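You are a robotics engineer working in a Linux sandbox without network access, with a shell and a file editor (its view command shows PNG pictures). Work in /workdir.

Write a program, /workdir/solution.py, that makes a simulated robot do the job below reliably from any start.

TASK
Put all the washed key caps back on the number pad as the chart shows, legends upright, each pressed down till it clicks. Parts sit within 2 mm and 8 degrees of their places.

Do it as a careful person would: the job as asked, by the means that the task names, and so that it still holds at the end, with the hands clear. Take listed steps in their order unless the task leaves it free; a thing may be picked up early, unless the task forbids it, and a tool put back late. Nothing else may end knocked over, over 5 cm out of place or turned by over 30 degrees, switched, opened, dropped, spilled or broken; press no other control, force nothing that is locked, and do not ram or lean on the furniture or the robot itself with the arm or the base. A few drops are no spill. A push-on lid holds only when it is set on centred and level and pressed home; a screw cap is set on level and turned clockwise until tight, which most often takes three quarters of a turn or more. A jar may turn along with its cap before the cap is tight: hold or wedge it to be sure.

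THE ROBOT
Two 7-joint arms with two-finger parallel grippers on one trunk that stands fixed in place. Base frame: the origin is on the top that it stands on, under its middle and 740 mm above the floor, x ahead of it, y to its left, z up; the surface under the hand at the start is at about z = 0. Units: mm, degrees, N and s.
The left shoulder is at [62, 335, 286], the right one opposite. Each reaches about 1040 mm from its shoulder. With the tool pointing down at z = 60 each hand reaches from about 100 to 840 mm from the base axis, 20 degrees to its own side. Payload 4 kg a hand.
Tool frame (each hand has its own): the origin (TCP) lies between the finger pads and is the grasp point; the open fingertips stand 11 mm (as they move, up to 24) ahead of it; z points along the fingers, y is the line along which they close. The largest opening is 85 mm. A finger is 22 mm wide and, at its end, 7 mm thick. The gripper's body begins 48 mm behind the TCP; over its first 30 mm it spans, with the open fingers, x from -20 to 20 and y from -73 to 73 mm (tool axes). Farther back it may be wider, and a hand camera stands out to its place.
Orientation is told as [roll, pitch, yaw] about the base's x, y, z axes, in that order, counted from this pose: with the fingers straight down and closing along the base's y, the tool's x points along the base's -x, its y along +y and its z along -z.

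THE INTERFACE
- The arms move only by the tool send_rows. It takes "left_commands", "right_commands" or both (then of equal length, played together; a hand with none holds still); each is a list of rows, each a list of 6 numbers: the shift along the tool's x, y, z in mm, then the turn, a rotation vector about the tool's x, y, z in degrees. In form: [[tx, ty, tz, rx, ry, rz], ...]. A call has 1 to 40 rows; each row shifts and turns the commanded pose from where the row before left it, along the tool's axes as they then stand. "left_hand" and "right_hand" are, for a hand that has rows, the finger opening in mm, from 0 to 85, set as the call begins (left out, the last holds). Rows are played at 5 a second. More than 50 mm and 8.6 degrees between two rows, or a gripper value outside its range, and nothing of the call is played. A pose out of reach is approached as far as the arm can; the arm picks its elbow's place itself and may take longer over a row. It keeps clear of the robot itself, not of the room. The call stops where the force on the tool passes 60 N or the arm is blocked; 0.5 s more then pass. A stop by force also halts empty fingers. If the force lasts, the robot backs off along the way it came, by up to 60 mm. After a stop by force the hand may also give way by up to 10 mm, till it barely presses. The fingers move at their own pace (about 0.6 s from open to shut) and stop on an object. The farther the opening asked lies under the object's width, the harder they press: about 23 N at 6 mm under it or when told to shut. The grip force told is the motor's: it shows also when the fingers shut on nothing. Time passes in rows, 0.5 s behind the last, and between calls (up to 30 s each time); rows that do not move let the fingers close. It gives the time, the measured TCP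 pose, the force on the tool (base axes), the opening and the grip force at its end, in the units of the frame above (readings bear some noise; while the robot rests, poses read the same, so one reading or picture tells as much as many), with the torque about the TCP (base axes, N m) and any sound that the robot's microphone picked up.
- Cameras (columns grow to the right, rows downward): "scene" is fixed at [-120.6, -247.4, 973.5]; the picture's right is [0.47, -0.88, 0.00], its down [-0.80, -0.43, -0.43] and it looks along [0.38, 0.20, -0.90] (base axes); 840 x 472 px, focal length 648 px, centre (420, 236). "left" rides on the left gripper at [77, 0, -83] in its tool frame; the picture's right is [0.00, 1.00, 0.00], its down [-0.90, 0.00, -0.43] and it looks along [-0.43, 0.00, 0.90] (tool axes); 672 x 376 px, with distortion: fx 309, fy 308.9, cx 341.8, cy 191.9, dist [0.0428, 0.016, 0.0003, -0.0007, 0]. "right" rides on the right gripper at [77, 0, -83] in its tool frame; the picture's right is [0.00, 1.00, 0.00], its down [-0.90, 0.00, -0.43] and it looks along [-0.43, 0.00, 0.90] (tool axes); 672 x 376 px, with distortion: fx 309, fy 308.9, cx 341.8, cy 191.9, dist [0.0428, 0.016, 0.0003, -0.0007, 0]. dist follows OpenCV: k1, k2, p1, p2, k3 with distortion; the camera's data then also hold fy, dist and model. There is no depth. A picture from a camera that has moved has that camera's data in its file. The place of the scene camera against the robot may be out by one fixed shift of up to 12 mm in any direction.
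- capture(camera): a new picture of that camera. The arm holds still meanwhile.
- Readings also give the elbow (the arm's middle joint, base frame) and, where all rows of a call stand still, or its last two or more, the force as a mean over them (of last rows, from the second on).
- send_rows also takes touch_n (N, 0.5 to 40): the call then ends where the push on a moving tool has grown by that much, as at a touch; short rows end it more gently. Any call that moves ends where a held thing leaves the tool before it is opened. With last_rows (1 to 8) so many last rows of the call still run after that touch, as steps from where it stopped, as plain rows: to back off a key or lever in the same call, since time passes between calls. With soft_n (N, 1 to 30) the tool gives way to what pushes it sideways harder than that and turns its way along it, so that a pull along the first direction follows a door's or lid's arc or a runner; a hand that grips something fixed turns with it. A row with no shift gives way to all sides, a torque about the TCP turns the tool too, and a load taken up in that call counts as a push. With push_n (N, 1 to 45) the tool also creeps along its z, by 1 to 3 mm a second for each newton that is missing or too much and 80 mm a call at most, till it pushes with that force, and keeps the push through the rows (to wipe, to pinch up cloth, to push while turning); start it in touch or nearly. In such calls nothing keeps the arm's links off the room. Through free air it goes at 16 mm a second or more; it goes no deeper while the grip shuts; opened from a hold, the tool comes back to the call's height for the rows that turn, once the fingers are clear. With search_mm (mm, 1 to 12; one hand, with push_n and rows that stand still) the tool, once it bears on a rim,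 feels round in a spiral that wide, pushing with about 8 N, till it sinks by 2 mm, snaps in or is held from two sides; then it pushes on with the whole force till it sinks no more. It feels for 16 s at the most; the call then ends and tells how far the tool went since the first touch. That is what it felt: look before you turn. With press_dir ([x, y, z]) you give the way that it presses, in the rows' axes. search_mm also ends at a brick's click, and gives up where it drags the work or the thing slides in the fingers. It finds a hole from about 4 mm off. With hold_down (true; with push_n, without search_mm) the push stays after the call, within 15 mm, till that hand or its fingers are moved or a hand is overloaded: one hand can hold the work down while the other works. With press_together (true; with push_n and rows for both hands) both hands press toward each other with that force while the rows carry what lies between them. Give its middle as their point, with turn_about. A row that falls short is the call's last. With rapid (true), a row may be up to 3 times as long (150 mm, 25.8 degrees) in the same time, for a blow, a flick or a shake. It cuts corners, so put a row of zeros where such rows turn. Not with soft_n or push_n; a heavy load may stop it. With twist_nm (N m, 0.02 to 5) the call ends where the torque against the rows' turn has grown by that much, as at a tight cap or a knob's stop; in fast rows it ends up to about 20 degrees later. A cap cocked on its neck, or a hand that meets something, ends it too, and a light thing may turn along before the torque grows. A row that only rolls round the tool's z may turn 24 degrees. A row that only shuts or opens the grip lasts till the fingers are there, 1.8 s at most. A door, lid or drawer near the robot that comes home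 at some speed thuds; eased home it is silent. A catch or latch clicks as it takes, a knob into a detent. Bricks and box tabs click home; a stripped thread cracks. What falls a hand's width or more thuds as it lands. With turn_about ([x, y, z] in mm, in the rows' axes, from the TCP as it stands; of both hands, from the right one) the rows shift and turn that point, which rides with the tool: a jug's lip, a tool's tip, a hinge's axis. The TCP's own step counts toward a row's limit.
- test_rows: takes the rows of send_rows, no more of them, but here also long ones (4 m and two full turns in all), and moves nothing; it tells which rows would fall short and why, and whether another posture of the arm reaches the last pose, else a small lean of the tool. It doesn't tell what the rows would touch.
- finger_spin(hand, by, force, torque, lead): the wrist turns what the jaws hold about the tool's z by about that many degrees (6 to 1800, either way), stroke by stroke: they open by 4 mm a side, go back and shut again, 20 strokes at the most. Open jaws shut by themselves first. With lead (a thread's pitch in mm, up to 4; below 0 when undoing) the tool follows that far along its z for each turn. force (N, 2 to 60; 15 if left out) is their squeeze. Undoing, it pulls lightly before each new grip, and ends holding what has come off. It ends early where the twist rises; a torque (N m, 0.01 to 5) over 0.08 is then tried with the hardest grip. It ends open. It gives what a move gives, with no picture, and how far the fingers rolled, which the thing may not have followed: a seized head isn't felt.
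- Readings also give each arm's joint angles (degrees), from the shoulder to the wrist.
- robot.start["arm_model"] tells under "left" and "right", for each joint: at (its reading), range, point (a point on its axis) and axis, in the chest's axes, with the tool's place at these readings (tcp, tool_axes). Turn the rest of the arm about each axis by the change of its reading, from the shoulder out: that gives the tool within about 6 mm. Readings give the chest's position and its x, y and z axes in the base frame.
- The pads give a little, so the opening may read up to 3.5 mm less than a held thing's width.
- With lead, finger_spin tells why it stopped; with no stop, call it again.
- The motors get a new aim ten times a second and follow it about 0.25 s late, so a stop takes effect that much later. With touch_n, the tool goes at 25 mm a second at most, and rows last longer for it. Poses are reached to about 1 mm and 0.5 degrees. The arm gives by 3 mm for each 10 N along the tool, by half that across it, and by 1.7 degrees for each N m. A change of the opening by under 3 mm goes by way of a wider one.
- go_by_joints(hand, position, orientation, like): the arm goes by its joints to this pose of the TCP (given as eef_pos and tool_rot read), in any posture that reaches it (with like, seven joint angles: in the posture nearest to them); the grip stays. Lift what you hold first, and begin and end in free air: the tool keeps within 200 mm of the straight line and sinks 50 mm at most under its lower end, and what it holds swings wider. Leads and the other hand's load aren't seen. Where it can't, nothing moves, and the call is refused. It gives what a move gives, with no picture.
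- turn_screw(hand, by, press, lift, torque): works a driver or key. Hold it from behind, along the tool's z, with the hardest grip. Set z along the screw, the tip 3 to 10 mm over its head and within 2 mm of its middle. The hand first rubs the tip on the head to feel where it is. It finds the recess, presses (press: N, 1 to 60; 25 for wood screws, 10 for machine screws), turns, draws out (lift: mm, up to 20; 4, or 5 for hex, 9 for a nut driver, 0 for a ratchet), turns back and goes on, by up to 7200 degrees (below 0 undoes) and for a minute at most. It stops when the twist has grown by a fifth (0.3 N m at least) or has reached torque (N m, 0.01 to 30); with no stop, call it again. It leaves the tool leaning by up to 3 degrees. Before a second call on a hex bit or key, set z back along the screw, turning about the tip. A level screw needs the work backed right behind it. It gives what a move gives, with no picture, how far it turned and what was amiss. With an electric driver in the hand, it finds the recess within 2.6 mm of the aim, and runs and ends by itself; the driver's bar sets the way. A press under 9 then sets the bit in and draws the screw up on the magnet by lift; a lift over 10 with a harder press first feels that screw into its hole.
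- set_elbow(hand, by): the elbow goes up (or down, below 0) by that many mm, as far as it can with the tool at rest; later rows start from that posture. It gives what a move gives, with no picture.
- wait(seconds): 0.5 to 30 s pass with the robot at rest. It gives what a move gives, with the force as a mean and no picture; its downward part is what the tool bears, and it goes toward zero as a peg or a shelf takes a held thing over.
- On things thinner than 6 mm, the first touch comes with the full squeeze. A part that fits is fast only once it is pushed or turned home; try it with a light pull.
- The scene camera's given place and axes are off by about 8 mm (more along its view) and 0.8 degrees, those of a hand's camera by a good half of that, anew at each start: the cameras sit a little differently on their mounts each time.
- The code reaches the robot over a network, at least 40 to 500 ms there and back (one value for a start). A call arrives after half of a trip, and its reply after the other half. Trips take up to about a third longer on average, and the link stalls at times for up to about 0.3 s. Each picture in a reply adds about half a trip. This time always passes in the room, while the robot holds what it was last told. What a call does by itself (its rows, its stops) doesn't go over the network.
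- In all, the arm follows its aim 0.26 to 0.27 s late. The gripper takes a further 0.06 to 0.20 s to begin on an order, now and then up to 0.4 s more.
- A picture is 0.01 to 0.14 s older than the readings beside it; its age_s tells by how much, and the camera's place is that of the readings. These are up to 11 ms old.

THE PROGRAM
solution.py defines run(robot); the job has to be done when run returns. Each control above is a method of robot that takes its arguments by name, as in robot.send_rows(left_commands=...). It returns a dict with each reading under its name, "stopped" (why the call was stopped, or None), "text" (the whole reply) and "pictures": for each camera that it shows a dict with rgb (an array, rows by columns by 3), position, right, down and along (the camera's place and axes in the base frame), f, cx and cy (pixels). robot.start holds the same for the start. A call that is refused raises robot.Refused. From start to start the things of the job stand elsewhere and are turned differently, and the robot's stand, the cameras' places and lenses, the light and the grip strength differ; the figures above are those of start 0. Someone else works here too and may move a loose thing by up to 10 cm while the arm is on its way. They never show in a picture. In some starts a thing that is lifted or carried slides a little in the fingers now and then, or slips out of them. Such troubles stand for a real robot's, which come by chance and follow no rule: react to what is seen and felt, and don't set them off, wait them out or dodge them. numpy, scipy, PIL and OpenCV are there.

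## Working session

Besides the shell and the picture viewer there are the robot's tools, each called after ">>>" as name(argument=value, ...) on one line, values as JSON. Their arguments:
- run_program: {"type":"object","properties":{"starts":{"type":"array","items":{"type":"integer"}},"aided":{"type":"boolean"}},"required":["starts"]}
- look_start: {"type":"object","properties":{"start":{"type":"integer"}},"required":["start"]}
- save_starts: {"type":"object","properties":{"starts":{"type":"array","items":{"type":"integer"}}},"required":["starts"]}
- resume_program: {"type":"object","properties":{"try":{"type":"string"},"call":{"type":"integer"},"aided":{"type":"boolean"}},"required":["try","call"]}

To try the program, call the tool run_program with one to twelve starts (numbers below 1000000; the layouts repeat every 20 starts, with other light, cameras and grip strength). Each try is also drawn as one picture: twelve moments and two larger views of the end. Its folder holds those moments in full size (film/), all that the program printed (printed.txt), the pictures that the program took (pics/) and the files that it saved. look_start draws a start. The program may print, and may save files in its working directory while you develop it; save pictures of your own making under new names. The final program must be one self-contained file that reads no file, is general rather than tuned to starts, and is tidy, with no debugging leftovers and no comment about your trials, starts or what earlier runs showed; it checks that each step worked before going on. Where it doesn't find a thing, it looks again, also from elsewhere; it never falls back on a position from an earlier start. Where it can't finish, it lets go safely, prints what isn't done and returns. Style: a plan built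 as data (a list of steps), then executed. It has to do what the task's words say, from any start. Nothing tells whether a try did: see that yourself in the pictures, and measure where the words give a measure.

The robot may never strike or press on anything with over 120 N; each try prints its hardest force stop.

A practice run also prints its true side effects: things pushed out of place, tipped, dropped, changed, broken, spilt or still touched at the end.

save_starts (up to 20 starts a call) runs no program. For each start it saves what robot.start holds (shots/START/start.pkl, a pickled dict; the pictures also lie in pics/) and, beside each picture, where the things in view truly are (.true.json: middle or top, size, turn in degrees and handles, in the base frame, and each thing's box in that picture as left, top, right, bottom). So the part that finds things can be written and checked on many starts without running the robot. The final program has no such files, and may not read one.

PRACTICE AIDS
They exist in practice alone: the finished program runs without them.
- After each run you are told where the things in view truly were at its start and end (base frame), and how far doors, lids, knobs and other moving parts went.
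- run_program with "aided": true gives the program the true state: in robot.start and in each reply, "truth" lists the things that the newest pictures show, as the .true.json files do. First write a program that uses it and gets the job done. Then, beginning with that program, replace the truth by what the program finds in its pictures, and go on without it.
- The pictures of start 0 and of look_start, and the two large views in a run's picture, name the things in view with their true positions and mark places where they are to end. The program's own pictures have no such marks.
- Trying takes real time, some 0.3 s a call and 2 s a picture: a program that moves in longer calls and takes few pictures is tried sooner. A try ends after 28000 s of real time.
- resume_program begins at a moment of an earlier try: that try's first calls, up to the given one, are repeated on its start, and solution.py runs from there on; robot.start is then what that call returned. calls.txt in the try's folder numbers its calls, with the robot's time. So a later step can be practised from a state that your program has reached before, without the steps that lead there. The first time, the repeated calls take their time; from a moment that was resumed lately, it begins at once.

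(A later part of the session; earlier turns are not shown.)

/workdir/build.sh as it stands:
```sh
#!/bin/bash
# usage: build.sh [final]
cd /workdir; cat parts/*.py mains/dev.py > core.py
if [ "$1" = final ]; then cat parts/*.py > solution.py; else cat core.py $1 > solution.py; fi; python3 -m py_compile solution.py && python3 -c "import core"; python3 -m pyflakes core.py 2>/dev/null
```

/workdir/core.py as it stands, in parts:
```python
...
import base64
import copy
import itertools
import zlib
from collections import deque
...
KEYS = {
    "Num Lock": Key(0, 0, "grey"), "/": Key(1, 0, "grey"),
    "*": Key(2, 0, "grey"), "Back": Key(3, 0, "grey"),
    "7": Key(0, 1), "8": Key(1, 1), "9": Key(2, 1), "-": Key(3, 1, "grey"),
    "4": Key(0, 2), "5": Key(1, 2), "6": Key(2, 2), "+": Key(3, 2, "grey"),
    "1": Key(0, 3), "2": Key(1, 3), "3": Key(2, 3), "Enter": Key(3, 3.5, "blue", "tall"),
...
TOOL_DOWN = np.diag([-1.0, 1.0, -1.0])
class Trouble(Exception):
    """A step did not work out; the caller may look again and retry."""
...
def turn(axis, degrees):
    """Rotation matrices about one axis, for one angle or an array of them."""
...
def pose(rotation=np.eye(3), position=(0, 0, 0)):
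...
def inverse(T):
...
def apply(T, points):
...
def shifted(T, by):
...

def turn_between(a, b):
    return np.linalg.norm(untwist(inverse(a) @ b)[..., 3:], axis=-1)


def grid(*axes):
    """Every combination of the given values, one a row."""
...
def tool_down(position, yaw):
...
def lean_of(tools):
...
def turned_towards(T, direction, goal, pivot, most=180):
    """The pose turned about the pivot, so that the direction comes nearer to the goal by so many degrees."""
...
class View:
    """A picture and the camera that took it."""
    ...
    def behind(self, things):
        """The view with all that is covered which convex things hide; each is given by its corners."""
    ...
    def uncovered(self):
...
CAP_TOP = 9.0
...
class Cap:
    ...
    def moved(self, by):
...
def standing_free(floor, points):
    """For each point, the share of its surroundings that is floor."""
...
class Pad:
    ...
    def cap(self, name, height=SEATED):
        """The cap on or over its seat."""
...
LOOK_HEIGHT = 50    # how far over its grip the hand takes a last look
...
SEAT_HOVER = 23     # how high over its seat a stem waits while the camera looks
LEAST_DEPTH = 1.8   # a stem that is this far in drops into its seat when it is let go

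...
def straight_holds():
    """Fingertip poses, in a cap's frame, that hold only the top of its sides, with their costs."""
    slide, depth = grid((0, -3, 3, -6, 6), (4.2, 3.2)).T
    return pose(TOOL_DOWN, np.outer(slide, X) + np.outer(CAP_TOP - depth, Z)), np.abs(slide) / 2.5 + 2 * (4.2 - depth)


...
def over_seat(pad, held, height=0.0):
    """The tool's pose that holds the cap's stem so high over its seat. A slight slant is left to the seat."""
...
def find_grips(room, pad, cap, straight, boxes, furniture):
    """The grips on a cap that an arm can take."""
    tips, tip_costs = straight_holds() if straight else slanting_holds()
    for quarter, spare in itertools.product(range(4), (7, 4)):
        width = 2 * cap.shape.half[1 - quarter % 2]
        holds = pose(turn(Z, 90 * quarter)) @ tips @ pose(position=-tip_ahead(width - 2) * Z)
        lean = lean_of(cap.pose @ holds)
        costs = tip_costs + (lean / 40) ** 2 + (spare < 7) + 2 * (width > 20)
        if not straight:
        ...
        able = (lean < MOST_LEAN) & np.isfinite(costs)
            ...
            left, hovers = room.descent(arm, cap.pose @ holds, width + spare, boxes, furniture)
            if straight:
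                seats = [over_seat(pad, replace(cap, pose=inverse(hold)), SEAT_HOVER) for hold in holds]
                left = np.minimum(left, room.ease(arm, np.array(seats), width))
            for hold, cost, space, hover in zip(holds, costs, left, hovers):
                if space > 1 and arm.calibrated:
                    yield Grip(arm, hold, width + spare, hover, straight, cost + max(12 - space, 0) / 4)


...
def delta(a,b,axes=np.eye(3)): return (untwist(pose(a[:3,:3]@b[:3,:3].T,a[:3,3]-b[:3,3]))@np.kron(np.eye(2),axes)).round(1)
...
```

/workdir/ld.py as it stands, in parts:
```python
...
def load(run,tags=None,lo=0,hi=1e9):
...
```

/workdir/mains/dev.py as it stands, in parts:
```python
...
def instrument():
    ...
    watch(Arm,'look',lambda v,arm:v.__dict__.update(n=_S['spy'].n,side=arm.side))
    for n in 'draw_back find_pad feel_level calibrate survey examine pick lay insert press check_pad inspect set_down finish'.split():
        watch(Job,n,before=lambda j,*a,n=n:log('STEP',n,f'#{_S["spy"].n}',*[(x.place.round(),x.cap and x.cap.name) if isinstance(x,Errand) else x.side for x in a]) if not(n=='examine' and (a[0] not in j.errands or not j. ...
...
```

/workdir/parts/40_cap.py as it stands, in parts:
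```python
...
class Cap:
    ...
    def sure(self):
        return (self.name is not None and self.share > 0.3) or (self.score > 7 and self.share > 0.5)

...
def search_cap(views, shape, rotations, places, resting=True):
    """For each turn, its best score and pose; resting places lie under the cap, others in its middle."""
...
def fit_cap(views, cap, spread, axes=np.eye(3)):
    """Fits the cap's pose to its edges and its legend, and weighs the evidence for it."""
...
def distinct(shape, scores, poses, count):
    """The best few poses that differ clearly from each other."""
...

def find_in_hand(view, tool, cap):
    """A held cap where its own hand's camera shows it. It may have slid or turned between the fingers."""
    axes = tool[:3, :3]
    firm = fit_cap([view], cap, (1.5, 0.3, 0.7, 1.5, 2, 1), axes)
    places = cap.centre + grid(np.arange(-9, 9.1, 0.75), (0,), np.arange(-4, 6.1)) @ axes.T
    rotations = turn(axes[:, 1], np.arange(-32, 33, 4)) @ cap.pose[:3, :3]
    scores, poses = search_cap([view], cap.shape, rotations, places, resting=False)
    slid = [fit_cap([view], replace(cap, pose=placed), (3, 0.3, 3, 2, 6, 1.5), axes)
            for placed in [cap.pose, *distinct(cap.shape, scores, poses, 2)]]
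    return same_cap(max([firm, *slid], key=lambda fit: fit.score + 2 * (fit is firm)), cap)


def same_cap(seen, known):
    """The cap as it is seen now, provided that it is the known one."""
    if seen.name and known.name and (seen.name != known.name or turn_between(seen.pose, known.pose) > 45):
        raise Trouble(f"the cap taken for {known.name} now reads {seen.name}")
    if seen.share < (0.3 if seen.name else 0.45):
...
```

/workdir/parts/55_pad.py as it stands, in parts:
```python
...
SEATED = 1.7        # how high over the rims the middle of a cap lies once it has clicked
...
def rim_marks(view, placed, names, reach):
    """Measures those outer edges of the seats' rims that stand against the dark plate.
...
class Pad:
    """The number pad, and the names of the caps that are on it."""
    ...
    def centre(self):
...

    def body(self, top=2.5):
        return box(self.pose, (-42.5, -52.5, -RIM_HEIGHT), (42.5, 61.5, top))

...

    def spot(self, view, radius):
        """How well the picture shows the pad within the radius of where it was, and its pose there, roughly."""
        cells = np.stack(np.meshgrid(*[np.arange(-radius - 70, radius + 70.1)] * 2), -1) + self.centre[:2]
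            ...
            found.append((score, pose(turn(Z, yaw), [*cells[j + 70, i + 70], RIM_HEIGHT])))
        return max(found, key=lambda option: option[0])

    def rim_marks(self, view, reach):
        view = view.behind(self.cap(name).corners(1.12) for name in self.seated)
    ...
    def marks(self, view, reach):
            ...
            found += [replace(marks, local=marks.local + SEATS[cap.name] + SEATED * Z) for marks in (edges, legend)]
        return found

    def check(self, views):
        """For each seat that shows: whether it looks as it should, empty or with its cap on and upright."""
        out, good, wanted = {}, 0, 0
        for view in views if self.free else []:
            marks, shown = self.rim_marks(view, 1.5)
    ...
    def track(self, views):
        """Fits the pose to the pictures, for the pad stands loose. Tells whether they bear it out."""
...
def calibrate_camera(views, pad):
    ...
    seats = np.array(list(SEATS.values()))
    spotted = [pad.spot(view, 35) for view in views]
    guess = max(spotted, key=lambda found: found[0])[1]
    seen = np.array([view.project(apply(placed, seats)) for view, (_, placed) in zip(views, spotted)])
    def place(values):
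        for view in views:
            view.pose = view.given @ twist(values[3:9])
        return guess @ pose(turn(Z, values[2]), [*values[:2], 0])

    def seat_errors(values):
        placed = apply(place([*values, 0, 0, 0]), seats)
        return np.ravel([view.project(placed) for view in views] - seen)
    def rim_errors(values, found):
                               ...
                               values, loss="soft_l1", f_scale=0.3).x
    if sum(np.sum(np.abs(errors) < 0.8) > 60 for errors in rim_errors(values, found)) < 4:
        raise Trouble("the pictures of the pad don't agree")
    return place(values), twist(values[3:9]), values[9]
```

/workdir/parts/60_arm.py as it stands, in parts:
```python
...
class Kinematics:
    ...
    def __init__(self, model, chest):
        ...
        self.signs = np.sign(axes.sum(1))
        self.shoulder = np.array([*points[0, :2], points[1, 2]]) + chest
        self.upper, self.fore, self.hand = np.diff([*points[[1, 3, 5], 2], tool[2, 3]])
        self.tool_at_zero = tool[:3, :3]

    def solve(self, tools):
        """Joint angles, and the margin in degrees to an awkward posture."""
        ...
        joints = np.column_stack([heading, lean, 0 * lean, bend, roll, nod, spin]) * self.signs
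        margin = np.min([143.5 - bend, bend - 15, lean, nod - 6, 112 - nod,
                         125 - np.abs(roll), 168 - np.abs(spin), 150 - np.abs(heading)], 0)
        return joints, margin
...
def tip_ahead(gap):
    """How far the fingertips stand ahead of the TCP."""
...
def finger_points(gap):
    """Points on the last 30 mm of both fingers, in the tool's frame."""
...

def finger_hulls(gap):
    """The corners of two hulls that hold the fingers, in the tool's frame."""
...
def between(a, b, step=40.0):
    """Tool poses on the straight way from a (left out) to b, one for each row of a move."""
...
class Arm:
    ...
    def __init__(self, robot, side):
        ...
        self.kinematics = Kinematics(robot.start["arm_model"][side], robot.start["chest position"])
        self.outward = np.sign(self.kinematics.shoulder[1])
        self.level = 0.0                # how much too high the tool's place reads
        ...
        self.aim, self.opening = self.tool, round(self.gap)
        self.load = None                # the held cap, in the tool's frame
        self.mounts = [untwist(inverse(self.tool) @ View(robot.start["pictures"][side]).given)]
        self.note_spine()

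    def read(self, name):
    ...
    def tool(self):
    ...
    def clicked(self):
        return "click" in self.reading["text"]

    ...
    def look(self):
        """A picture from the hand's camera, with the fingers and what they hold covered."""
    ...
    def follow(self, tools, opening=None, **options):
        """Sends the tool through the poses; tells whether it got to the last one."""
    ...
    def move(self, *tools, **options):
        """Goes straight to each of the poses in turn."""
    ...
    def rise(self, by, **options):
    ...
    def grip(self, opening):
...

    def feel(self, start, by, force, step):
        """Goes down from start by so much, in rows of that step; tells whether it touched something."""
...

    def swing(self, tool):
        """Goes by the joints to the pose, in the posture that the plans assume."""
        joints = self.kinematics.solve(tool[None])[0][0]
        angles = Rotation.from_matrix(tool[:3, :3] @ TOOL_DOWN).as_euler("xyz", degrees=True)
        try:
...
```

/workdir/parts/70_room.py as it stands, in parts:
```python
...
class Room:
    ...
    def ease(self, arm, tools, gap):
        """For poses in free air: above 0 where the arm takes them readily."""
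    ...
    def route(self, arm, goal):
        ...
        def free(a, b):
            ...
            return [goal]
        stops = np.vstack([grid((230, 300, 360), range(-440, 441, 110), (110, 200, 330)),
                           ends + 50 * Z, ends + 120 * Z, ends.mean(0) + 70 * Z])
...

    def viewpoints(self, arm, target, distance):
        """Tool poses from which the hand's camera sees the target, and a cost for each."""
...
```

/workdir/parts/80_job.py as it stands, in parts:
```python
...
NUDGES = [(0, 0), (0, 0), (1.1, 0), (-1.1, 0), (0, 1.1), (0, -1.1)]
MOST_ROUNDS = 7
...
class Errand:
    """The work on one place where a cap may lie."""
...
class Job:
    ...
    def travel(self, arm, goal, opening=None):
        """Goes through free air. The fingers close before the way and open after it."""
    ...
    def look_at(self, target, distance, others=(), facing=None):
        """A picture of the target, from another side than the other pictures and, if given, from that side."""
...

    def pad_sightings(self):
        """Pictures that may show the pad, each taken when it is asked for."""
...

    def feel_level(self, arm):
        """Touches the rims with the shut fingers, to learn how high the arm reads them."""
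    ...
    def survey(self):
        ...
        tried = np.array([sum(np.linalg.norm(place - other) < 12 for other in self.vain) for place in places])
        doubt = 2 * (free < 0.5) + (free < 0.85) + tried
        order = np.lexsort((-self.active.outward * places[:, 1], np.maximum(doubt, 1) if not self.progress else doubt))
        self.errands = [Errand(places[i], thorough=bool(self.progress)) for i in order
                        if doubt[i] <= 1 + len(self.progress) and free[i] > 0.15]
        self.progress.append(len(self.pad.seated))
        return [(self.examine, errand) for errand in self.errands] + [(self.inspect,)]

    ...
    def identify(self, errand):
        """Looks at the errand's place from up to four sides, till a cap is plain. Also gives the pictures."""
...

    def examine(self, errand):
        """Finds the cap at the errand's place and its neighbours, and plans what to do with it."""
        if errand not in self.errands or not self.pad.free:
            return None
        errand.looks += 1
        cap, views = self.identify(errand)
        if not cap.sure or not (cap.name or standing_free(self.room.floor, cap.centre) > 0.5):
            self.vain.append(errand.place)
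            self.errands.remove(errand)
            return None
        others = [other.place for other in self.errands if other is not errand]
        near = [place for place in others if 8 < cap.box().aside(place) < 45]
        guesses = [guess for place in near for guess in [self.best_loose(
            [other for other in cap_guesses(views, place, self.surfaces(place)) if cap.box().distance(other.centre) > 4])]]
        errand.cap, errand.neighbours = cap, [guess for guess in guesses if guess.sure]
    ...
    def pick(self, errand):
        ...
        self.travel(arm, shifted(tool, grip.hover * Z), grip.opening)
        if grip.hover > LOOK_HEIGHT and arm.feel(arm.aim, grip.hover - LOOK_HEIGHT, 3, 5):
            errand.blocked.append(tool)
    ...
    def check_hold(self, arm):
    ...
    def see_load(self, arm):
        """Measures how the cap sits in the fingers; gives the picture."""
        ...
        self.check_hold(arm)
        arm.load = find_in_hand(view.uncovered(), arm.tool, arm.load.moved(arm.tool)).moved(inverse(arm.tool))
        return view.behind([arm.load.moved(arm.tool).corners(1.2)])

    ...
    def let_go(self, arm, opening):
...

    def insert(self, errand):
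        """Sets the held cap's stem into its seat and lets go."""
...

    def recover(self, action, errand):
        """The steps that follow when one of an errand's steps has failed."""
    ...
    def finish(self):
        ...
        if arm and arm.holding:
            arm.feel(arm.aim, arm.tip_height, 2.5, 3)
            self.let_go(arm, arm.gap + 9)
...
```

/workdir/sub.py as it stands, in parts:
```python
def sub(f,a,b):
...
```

View /workdir/runs/011_start40/film.png

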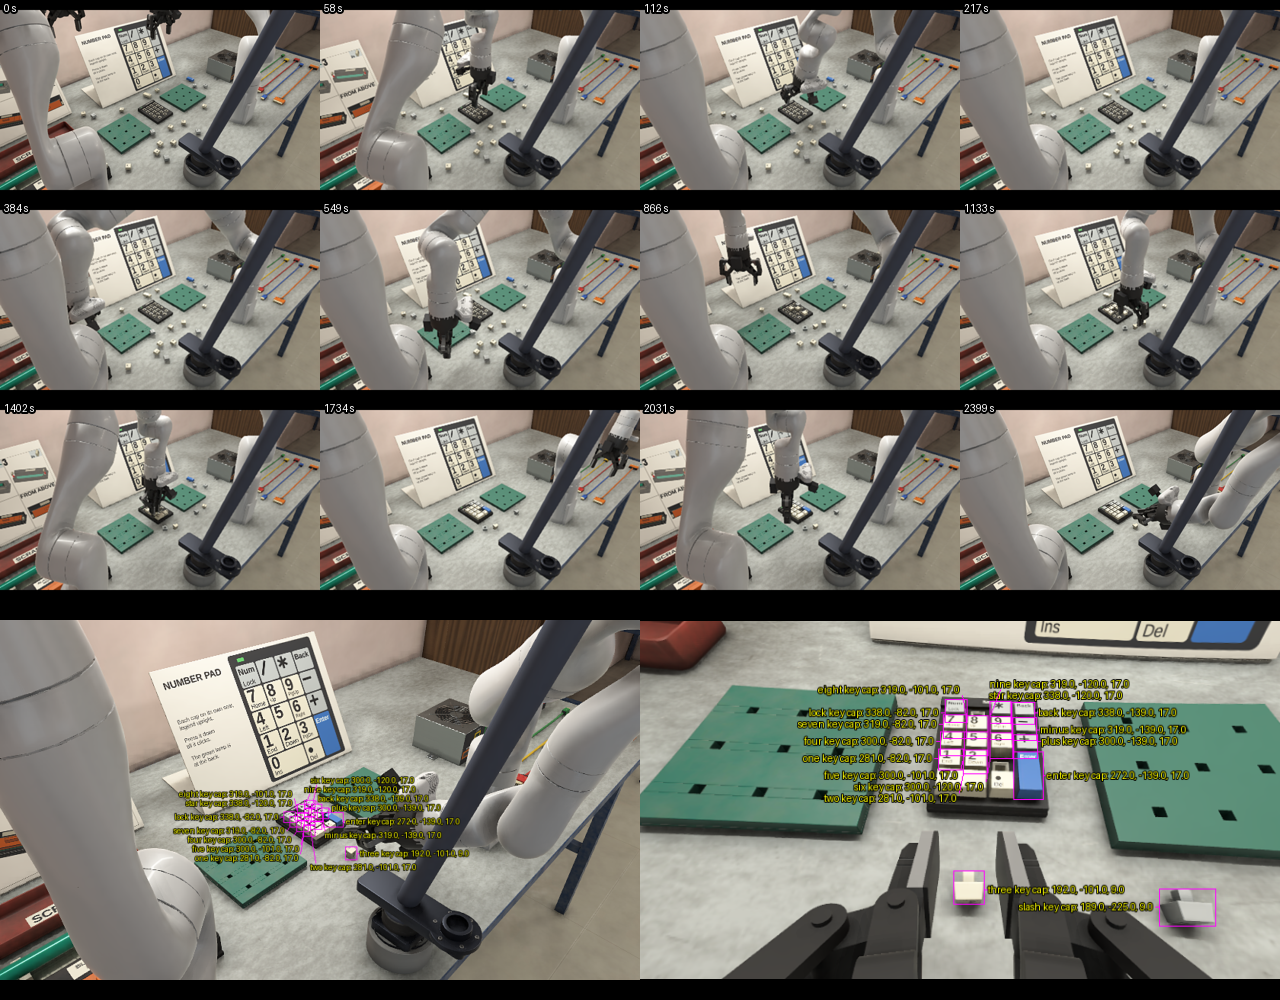

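```bash
cd /workdir && cat sub.py; mkdir -p vers/v2 && cp parts/* vers/v2/ && python - <<'E'
from sub import sub
sub('00_head','import copy\n','import copy\nimport heapq\n')
# ---- arm
sub('60_arm','''        self.shoulder = np.array([*points[0, :2], points[1, 2]]) + chest
''','''        self.shoulder = np.array([*points[0, :2], points[1, 2]]) + chest
        self.outward = np.sign(self.shoulder[1])
''')
sub('60_arm','''        margin = np.min([143.5 - bend, bend - 15, lean, nod - 6, 112 - nod,
                         125 - np.abs(roll), 168 - np.abs(spin), 150 - np.abs(heading)], 0)''','''        margin = np.min([143.5 - bend, bend - 15, lean, nod - 6, 112 - nod, 125 - np.abs(roll),
                         168 - np.abs(spin), 130 - np.abs(heading - 20 * self.outward)], 0)''')
sub('60_arm','self.outward = np.sign(self.kinematics.shoulder[1])','self.outward = self.kinematics.outward')
sub('60_arm','''        self.load = None                # the held cap, in the tool's frame
''','''        self.load = None                # the held cap, in the tool's frame
        self.trail = deque(maxlen=10)   # the poses from which it last swung
''')
sub('60_arm','''        return "click" in self.reading["text"]''','''        return any(sound in str(self.reading.get("heard")) for sound in ("click", "snap"))''')
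sub('60_arm','''def finger_hulls(gap):''','''def finger_pads(gap):
    """The corners of both finger pads, and of the strips that they dent, in the tool's frame."""
    one = grid((-11, 11), (gap / 2 - 0.6, gap / 2 + 8), (0, tip_ahead(gap)))
    return np.array([one, one * [1, -1, 1]])


def finger_hulls(gap):''')
s=open('parts/60_arm.py').read()
a=s.index('    def feel(self'); b=s.index('    def swing(')
s=s[:a]+'''    def feel(self, way, force):
        """Follows the poses till the push has grown by the force; tells whether it touched something."""
        touched = not self.follow(way, touch_n=force)
        if touched:
            self.aim = shifted(way[-1], (self.tool[2, 3] - way[-1][2, 3]) * Z)
        return touched

    def sink(self, by, force, step):
        """Feels its way down by so much, in rows of that step."""
        return self.feel(between(self.aim, shifted(self.aim, -by * Z), step), force)

    def lower(self, tool, last, step, force=3):
        """Feels its way straight down to the pose, slowly for the last mm; gives how far over it the tool stopped."""
        top, near = shifted(tool, (self.aim[2, 3] - tool[2, 3]) * Z), shifted(tool, last * Z)
        touched = self.feel([*between(self.aim, top), *between(top, near, 5), *between(near, tool, step)], force)
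        if not touched and self.tool[2, 3] - tool[2, 3] > 0.6:
            self.sink(self.tool[2, 3] - tool[2, 3] - 0.2, force, step)
        return self.tool[2, 3] - tool[2, 3]

'''+s[b:]
open('parts/60_arm.py','w').write(s)
sub('60_arm','''        joints = self.kinematics.solve(tool[None])[0][0]
        angles''','''        self.trail.append(self.aim)
        joints = self.kinematics.solve(tool[None])[0][0]
        angles''')
# ---- room
s=open('parts/70_room.py').read()
a=s.index('        stops = np.vstack([grid((230'); b=s.index('    def viewpoints(')
s=s[:a]+'''        tools = np.array([arm.aim, *self.stopovers(arm, goal), goal])
        joints = np.vstack([start, arm.kinematics.solve(tools[1:])[0]])
        lengths = np.linalg.norm((joints[:, None] - joints) * [2, 2, 2, 2, 1, 1, 0.6], axis=-1)
        costs = lengths + 40 + bool(arm.load) * np.maximum(tools[:, 2, 3] - 110, 0)
        ways, reached, tries = [(0, 0, (0,))], set(), 0
        while ways and tries < 800:
            _, cost, way = heapq.heappop(ways)
            here = way[-1]
            tries += here not in reached
            if here in reached or (here and not free(joints[way[-2]], joints[here])):
                continue
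            if here == len(tools) - 1:
                return tools[list(way[1:])]
            reached.add(here)
            for there, total in enumerate(cost + costs[here]):
                heapq.heappush(ways, (total + 1.3 * lengths[there, -1] + 40 * (there < len(tools) - 1), total, (*way, there)))
        raise Trouble(f"the {arm.side} arm finds no free way")

    def stopovers(self, arm, goal):
        """Tool poses by which a way to the goal may lead, among them those by which the arm came."""
        ends = np.array([arm.aim[:3, 3], goal[:3, 3]])
        places = np.vstack([grid((230, 300, 360), range(-440, 441, 110), (110, 200, 330)),
                            ends + 50 * Z, ends + 120 * Z, ends.mean(0) + 70 * Z])
        spins = [arm.aim[:3, :3], goal[:3, :3], *(turn(Z, np.arange(0, 360, 45)) @ TOOL_DOWN)]
        tools = np.concatenate([pose(np.array(spins), places[:, None]).reshape(-1, 4, 4), np.reshape(arm.trail, (-1, 4, 4))])
        return tools[self.ease(arm, tools, arm.gap) > 1]

'''+s[b:]
open('parts/70_room.py','w').write(s)
# ---- cap
sub('40_cap','self.score > 7 and self.share > 0.5)','self.score > 7 and self.share > 0.55)')
s=open('parts/40_cap.py').read()
a=s.index('def find_in_hand('); b=s.index('def same_cap(')
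s=s[:a]+'''def find_in_hand(view, tool, cap):
    """A held cap where its own hand's camera shows it. It may have slid or turned between the fingers.

    One picture tells little about its distance, so it is kept near its depth in the fingers.
    """
    axes = tool[:3, :3]
    firm = fit_cap([view], cap, (1.5, 0.5, 0.35, 0.7, 2, 1), axes)
    places = cap.centre + np.outer(np.arange(-9, 9.1, 0.5), axes[:, 0])
    rotations = turn(axes[:, 1], np.arange(-32, 33, 4)) @ cap.pose[:3, :3]
    scores, poses = search_cap([view], cap.shape, rotations, places, resting=False)
    slid = [fit_cap([view], replace(cap, pose=placed), (3, 0.5, 0.35, 0.7, 6, 1), axes)
            for placed in [cap.pose, *distinct(cap.shape, scores, poses, 2)]]
    return same_cap(max([firm, *slid], key=lambda fit: fit.score + 2 * (fit is firm)), cap)


'''+s[b:]
open('parts/40_cap.py','w').write(s)
E
./build.sh; cat > t15.py <<'E'
from ld import *
np.set_printoptions(suppress=True,precision=1,linewidth=200)
R=[]
for run in ['runs/011_start40','runs/011_start42']:
    for a in load(run,['inhand']):
        v,t,c=a[2:]
        if 601<a[1]<625 and '42' in run: continue
        w=v.behind(apply(t,finger_pads(15.8)))
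        f=find_in_hand(w,t,c); d=delta(f.pose,c.pose,t[:3,:3]); R.append(d)
        st=apply(inverse(t)@f.pose,np.array([[0,0,-9.]]))-apply(inverse(t)@c.pose,np.array([[0,0,-9.]]))
        print(a[1],c.name,d,st[0])
print(np.mean(R,0),np.std(R,0))
E
python t15.py; python t16.py
```

```text
def sub(f,a,b):
    f=__import__('glob').glob(f'/workdir/parts/*{f}*.py')[0] if '/' not in f else f
    s=open(f).read(); assert s.count(a)==1,(f,s.count(a),a); open(f,'w').write(s.replace(a,b))
172 Del [-0.1  0.3  0.1  0.2  1.7 -0.4] [0.2 0.3 0.1]
209 6 [-0.6 -0.   0.1 -0.   0.2  0.1] [-0.6  0.   0.1]
233 - [-1.2 -0.2  0.  -0.1  0.6 -0. ] [-1.1 -0.2  0. ]
257 8 [ 1.2  0.2  0.1  0.2  0.  -0.4] [1.2 0.1 0.1]
325 4 [ 0.4  0.   0.1 -0.2  0.1  0.5] [0.4 0.  0.1]
349 Back [ 0.2  0.4  0.   0.2 -0.5 -0.2] [0.1 0.3 0. ]
377 7 [-0.1  0.9  0.   0.6 -0.  -0.3] [-0.1  0.8  0. ]
402 9 [-1.  -0.1  0.  -0.   1.2  0.1] [-0.8 -0.   0. ]
485 5 [-0.2  0.1  0.   0.  -0.3  0. ] [-0.2  0.1  0. ]
510 0 [ 0.3  0.2 -0.   0.1 -0.2  0. ] [ 0.3  0.2 -0. ]
539 1 [ 0.2  0.5  0.   0.2  0.7 -0.4] [0.3 0.5 0. ]
564 2 [0.3 0.5 0.  0.  1.8 0.2] [0.6 0.5 0. ]
589 + [ 0.  -0.3  0.1 -0.1 -0.1  0.1] [ 0.  -0.3  0.1]
620 Enter [-0.2  0.8  0.1  0.2  0.1  0.3] [-0.2  0.8  0.1]
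674 * [ 0.5 -0.4  0.1 -0.2 -0.1  0.1] [ 0.5 -0.4  0.1]
908 Num Lock [ 0.1  0.8  0.1  0.1 -0.2  0.3] [0.1 0.8 0.1]
152 8 [ 1.1 -0.3  0.   0.   2.7 -0.2] [ 1.5 -0.3 -0. ]
189 2 [ 0.   0.2  0.   0.2  0.4 -0.4] [0.1 0.2 0. ]
214 Back [ 1.1 -0.2  0.  -0.   0.5 -0.1] [ 1.2 -0.2  0. ]
309 - [ 0.9 -0.3  0.   0.  -1.5 -0.3] [ 0.7 -0.3  0. ]
333 4 [ 0.7  0.4  0.   0.2  1.2 -0.2] [0.9 0.4 0. ]
375 0 [-1.7 -0.5  0.1 -0.  -1.3  0.1] [-1.9 -0.5  0.1]
399 Num Lock [ 1.4 -0.8  0.1 -0.2  1.7 -0.5] [ 1.7 -0.8  0.1]
423 6 [ 0.1 -0.  -0.   0.   0.  -0.1] [ 0.1 -0.  -0. ]
447 Del [ 0.9  0.2  0.1  0.1 -0.1 -0.1] [0.9 0.2 0.1]
480 9 [ 0.4  0.   0.1  0.   0.5 -0.2] [ 0.5 -0.   0.1]
504 Enter [ 0.5  0.7  0.   0.1  1.1 -0. ] [0.6 0.7 0. ]
529 1 [ 0.1  0.   0.1  0.   0.3 -0.1] [ 0.2 -0.   0.1]
573 7 [ 0.7 -0.7 -0.1 -0.2 -0.6 -0.4] [ 0.6 -0.7 -0.1]
597 / [ 0.6  0.3 -0.   0.1  0.3 -0.1] [ 0.7  0.3 -0. ]
645 / [ 0.5 -0.4  0.  -0.2  0.   0.1] [ 0.5 -0.4  0. ]
682 3 [ 0.7 -0.3  0.1 -0.   3.3 -0.1] [ 1.2 -0.3  0.1]
725 + [ 0.7 -0.5  0.1 -0.1  2.  -0.2] [ 1.  -0.4  0.1]
749 5 [ 0.7  0.5 -0.1  0.1  2.6 -0.2] [ 1.1  0.5 -0.1]
849 * [ 1.  -0.2  0.  -0.2  1.6  0.2] [ 1.2 -0.2  0. ]
[ 0.3  0.1  0.   0.   0.6 -0.1] [0.7 0.4 0.1 0.2 1.1 0.2]
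[[126.1  52.1  -0.  140.   63.9  53.3 167.4]] [-16.1] [9.9]
(array([[-135.5,  -61.9,  544.6]]), array([[ -96.9, -114.8,  237.2]])) [[   0.1   -0.8    0.6  137.6]
 [  -1.    -0.     0.  -102.1]
 [   0.    -0.6   -0.8  188.1]
 [   0.     0.     0.     1. ]]
the right arm finds no free way
[[-175.  175.]
 [-126.  126.]
 [-175.  175.]
 [   2.  145.]
 [-175.  175.]
 [-117.  117.]
 [-175.  175.]]
```

```bash
cd /workdir && python - <<'E'
from sub import sub
# ---- grips
sub('75_grip','LEAST_DEPTH = 1.8 ','LEAST_DEPTH = 1.5 ')
sub('75_grip','(4.2, 3.2)).T','(4.5, 3.5)).T')
sub('75_grip','2 * (4.2 - depth)','2 * (4.5 - depth)')
sub('75_grip','''                seats = [over_seat(pad, replace(cap, pose=inverse(hold)), SEAT_HOVER) for hold in holds]
                left = np.minimum(left, room.ease(arm, np.array(seats), width))
            for hold, cost, space, hover in zip(holds, costs, left, hovers):
                if space > 1 and arm.calibrated:''','''                seats = np.array([over_seat(pad, replace(cap, pose=inverse(hold)), SEAT_HOVER) for hold in holds])
                left = np.minimum(left, room.ease(arm, seats, width))
                hidden = np.sum((seats[:, :2, 3] - pad.centre[:2]) * seats[:, :2, 0], 1)
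                spin = np.abs(arm.kinematics.solve(seats)[0] - arm.kinematics.solve(cap.pose @ holds)[0]).max(1)
                extra = np.maximum(hidden - 10, 0) / 10 + spin / 200
            for hold, cost, space, hover in zip(holds, costs + extra, left, hovers):
                if space > 1.5 and arm.calibrated:''')
sub('75_grip','''            if straight:
                seats = np''','''            extra = 0       # for the part of the pad that the fingers will hide, and for the turn on the way there
            if straight:
                seats = np''')
# ---- pad
s=open('parts/55_pad.py').read()
a=s.index('    def spot(self'); b=s.index('    def rim_marks(self')
body=s[a:b]
body=body.replace('''    def spot(self, view, radius):
        """How well the picture shows the pad within the radius of where it was, and its pose there, roughly."""''','''    def sightings(self, view, radius):
        """For yaws all round: how well the picture shows the pad within the radius of where it was, and its pose."""''')
body=body.replace('''        return max(found, key=lambda option: option[0])
''','''        return found

    def spot(self, view, radius):
        """The best of the sightings."""
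        return max(self.sightings(view, radius), key=lambda sighting: sighting[0])
''')
s=s[:a]+body+s[b:]
open('parts/55_pad.py','w').write(s)
sub('55_pad','''    spotted = [pad.spot(view, 35) for view in views]
''','''    by_yaw = zip(*(pad.sightings(view, 35) for view in views))
    spotted = max(by_yaw, key=lambda sightings: sum(score for score, _ in sightings))
''')
sub('55_pad','''    if sum(np.sum(np.abs(errors) < 0.8) > 60 for errors in rim_errors(values, found)) < 4:
        raise Trouble("the pictures of the pad don't agree")
''','''    for view in views:
        view.glow = values[9]
    agreeing = sum(np.sum(np.abs(errors) < 0.8) > 60 for errors in rim_errors(values, found))
    if agreeing < 4 or sum(Pad(place(values)).check(views).values()) < len(KEYS) - 2:
        raise Trouble("the pictures of the pad don't agree")
''')
# ---- job
s=open('parts/80_job.py').read()
def part(start,end,new):
    global s
    a=s.index(start); b=s.index(end,a); s=s[:a]+new+s[b:]
part('    def pad_sightings','    def feel_level','''    def pad_guesses(self):
        """Places where the pad may be, each looked for when it is asked for."""
        if any(arm.calibrated for arm in self.arms):
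            yield self.pad.pose
        yield self.pad.spot(View(self.robot.capture(camera="scene")["pictures"]["scene"]), 280)[1]
        for aside in (0, 150, -150, 300, -300):
            yield self.pad.spot(self.look_at(self.pad.centre + aside * Y, 260), 280)[1]

    def find_pad(self):
        for guess in self.pad_guesses():
            pad = Pad(guess, self.pad.seated)
            try:
                close = self.look_at(pad.centre, 190)
            except Trouble:
                continue
            score, pad.pose = pad.spot(close, 70)
            if pad.track([close]) if self.active.calibrated else score > 0.3:
                self.pad = pad
                return
        raise Trouble("the pad is not to be found")

''')
part('        doubt = 2 * (free','        self.progress.append','''        doubt = 2 * (free < 0.5) + (free < 0.85) + tried
        order = np.lexsort((np.where(doubt, 0, -self.active.outward * places[:, 1]), doubt))
        self.errands = [Errand(places[i], thorough=bool(self.progress)) for i in order
                        if doubt[i] <= len(self.progress) and free[i] > 0.15]
''')
s=s.replace('''for errand in self.errands] + [(self.inspect,)]''','''for errand in self.errands] + [(self.check_pad,), (self.go_on,)]''')
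part('    def examine(self','        others = [other.place','''    def examine(self, errand):
        """Finds the cap at the errand's place and its neighbours, and plans what to do with it."""
        errand.looks += 1
        if errand not in self.errands or errand.looks > 9 or not self.pad.free:
            return None
        cap, views = self.identify(errand)
        if not cap.sure or not (cap.name or standing_free(self.room.floor, cap.centre) > 0.5):
            self.vain.append(errand.place)
            self.errands.remove(errand)
            return None
        if cap.name and self.pad.bears(cap):
            errand.cap = cap
            return [(self.reach_seat, errand), (self.press, errand)]
''')
s=s.replace("arm.feel(arm.aim, grip.hover - LOOK_HEIGHT, 3, 5)","arm.sink(grip.hover - LOOK_HEIGHT, 3, 5)")
s=s.replace("arm.feel(arm.aim, arm.tip_height, 2.5, 3)","arm.sink(arm.tip_height, 2.5, 3)")
s=s.replace('''        arm.load = find_in_hand(view.uncovered(), arm.tool, arm.load.moved(arm.tool)).moved(inverse(arm.tool))
''','''        between_pads = view.uncovered().behind(apply(arm.tool, finger_pads(arm.gap)))
        arm.load = find_in_hand(between_pads, arm.tool, arm.load.moved(arm.tool)).moved(inverse(arm.tool))
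''')
part('    def insert(self','    def recover(self','''    def hover_over_seat(self, arm):
        """Holds the cap over its seat; gives a picture from there."""
        self.travel(arm, over_seat(self.pad, arm.load, SEAT_HOVER))
        return self.see_load(arm)

    def insert(self, errand):
        """Sets the held cap's stem into its seat, as deep as the caps beside it let the fingers go, and lets go."""
        arm = errand.grip.arm
        view = self.hover_over_seat(arm)
        for nudge in NUDGES:
            if not self.pad.track([view]):
                self.find_pad()
                self.hover_over_seat(arm)
            tool = over_seat(self.pad, arm.load) @ pose(position=[*nudge, 0])
            spare = apply(tool, finger_points(arm.gap))[:, 2].min() - (self.pad.centre[2] + SEATED + CAP_TOP)
            if lean_of(tool) > 15 or (spare < LEAST_DEPTH and self.pad.seated):
                raise Trouble("the cap sits badly in the fingers")
            depth = np.clip(spare + 0.3, 3, 5)
            reached = depth - arm.lower(shifted(tool, -depth * Z), depth + 4, 1)
            self.check_hold(arm)
            if reached > LEAST_DEPTH:
                self.let_go(arm, arm.gap + 4.5)
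                errand.place = self.pad.cap(errand.cap.name).centre
                arm.rise(14)
                return
            if -3 < reached < -0.8:     # the stem met the rim early, so the cap has slid down the fingers
                arm.load = arm.load.moved(pose(position=-reached * Z))
            arm.move(shifted(tool, SEAT_HOVER * Z))
            view = self.see_load(arm)
        raise Trouble("the stem doesn't go into its seat")

    def reach_seat(self, errand):
        """Takes the empty hand over a cap that lies in its own seat already."""
        arm = self.active
        place = self.pad.cap(errand.cap.name).centre + (CAP_TOP + tip_ahead(0) + 40) * Z
        tools = tool_down(place, np.arange(0, 360, 90) + yaw_of(self.pad.pose))
        self.travel(arm, tools[self.room.ease(arm, tools, 0).argmax()], 0)

    def press(self, errand):
        """Presses the cap with the shut fingers till it clicks, or is felt to be home."""
        arm, name = self.active, errand.cap.name
        level = turned_towards(arm.aim, arm.aim[:3, 2], -Z, arm.aim[:3, 3])
        tool = pose(level[:3, :3], self.pad.cap(name).centre + (CAP_TOP + tip_ahead(0)) * Z)
        arm.move(shifted(tool, 11 * Z), opening=0)
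        home = False
        if arm.sink(13, 3, 1.5) and arm.tool[2, 3] - tool[2, 3] < 5:
            for force in (14, 22):
                home = home or arm.clicked or (arm.sink(4 + force / 2, force, 1) and arm.clicked)
            home = home or -2 < arm.tool[2, 3] - tool[2, 3] < 0.6
        arm.move(shifted(tool, 45 * Z))
        if not home:
            raise Trouble(f"the cap {name} doesn't click")
        self.pad.seated.append(name)
        self.errands.remove(errand)
        print(f"{name} is on.")

    # ---- checking and recovering

    def check_pad(self):
        """Looks the pad over, and plans errands to the seats that don't look as they should."""
        views = []
        for _ in range(2):
            views.append(self.look_at(self.pad.centre + 8 * Z, 165, views))
            if not self.pad.track(views[-1:]):
                self.find_pad()
                views = [self.active.look()]
        amiss = [name for name, right in self.pad.check(views).items() if not right]
        errands = [Errand(self.pad.cap(name, 8).centre, thorough=True) for name in amiss]
        for name in amiss:
            print(f"The seat of {name} doesn't look right.")
        self.pad.seated = [name for name in self.pad.seated if name not in amiss]
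        self.errands += errands
        return [(self.examine, errand) for errand in errands]

    def go_on(self):
        """Ends a round: plans another while caps are missing and there is hope."""
        stuck = self.progress[-3:].count(len(self.pad.seated)) == 3
        return [(self.survey,)] if self.pad.free and not stuck and len(self.progress) < MOST_ROUNDS else None

''')
open('parts/80_job.py','w').write(s)
sub('55_pad','''    def body(self''','''    def bears(self, cap):
        """Whether the cap sits the right way round in its own seat, clicked or not."""
        own = self.cap(cap.name, SEATED + 1)
        return np.linalg.norm(cap.centre - own.centre) < 3 and turn_between(cap.pose, own.pose) < 15

    def body(self''')
sub('10_geom','''def turn_between''','''def yaw_of(T):
    return np.degrees(np.arctan2(T[1, 0], T[0, 0]))


def turn_between''')
sub('mains/dev.py','check_pad inspect set_down','check_pad go_on reach_seat set_down')
E
./build.sh; sed -n '/def recover/,$p' parts/80_job.py
```

```text
    def recover(self, action, errand):
        """The steps that follow when one of an errand's steps has failed."""
        arm = self.active
        again = [(self.examine, errand)] if errand.looks < 5 else []
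        if arm.load and arm.holding and action != self.lay:
            return [(self.lay, errand), *again]
        if arm.load and arm.holding:
            return [(self.set_down, errand), *again]
        if arm.load:
            arm.load = None
            return [(self.check_pad,), *again]
        return again

    def set_down(self, errand):
        """Puts the held cap back where it was taken from."""
        arm, grip = errand.grip.arm, errand.grip
        tool = errand.cap.pose @ grip.hold
        self.travel(arm, shifted(tool, grip.hover * Z))
        arm.lower(tool, 14, 1.2, force=2.5)
        self.let_go(arm, grip.opening)
        arm.rise(grip.hover)

    def finish(self):
        """Lets go of whatever is still held, on what lies below, and parks the hand."""
        arm = self.active
        if arm and arm.holding:
            arm.sink(arm.tip_height, 2.5, 3)
            self.let_go(arm, arm.gap + 9)
        if arm:
            self.park(arm)


def execute(job, plan):
    """Takes the steps in turn. A failed step of an errand ends that errand; any other is tried again."""
    plan, failures = deque(plan), 0
    while plan:
        action, *subjects = step = plan.popleft()
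        try:
            further = action(*subjects) or []
        except Trouble as trouble:
            print(f"Trouble in the step {action.__name__}: {trouble}.")
            if subjects and isinstance(subjects[0], Errand):
                plan = deque(other for other in plan if subjects[0] not in other)
                further = job.recover(action, subjects[0])
            else:
                failures += 1
                if failures > 5:
                    return
                further = [step]
        plan.extendleft(reversed(further))


def run(robot):
    job = Job(robot)
    plan = [(job.draw_back,), (job.find_pad,)]
    plan += [(action, arm) for arm in job.arms for action in (job.feel_level, job.calibrate)]
    plan += [(job.survey,)]
    execute(job, plan)
    execute(job, [(job.finish,)])
    print("Not on the pad: " + ", ".join(job.pad.free) if job.pad.free else "All caps are on the pad.")
```

```bash
cd /workdir && ls && wc -l parts/*.py && ./build.sh && wc -l solution.py && ls runs
```

```text
__pycache__
build.sh
cal0.py
calx.pkl
core.py
devlib.py
embed.py
fits.pkl
ld.py
mains
mktemplates.py
mont.py
parts
parts_old
pics
runs
shots
solution.py
st.py
start0
sub.py
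t1.py
t10.py
t11.py
t12.py
t13.py
t14.py
t15.py
t16.py
t2.py
t3.py
t3.txt
t4.py
t5.py
t6.py
t7.py
t8.py
t9.py
templates.pkl
v
vers
   20 parts/00_head.py
   21 parts/05_keys.py
  123 parts/10_geom.py
  159 parts/20_view.py
  355 parts/40_cap.py
  109 parts/50_table.py
  178 parts/55_pad.py
  223 parts/60_arm.py
  176 parts/70_room.py
   95 parts/75_grip.py
  478 parts/80_job.py
   44 parts/95_data.py
 1981 total
```

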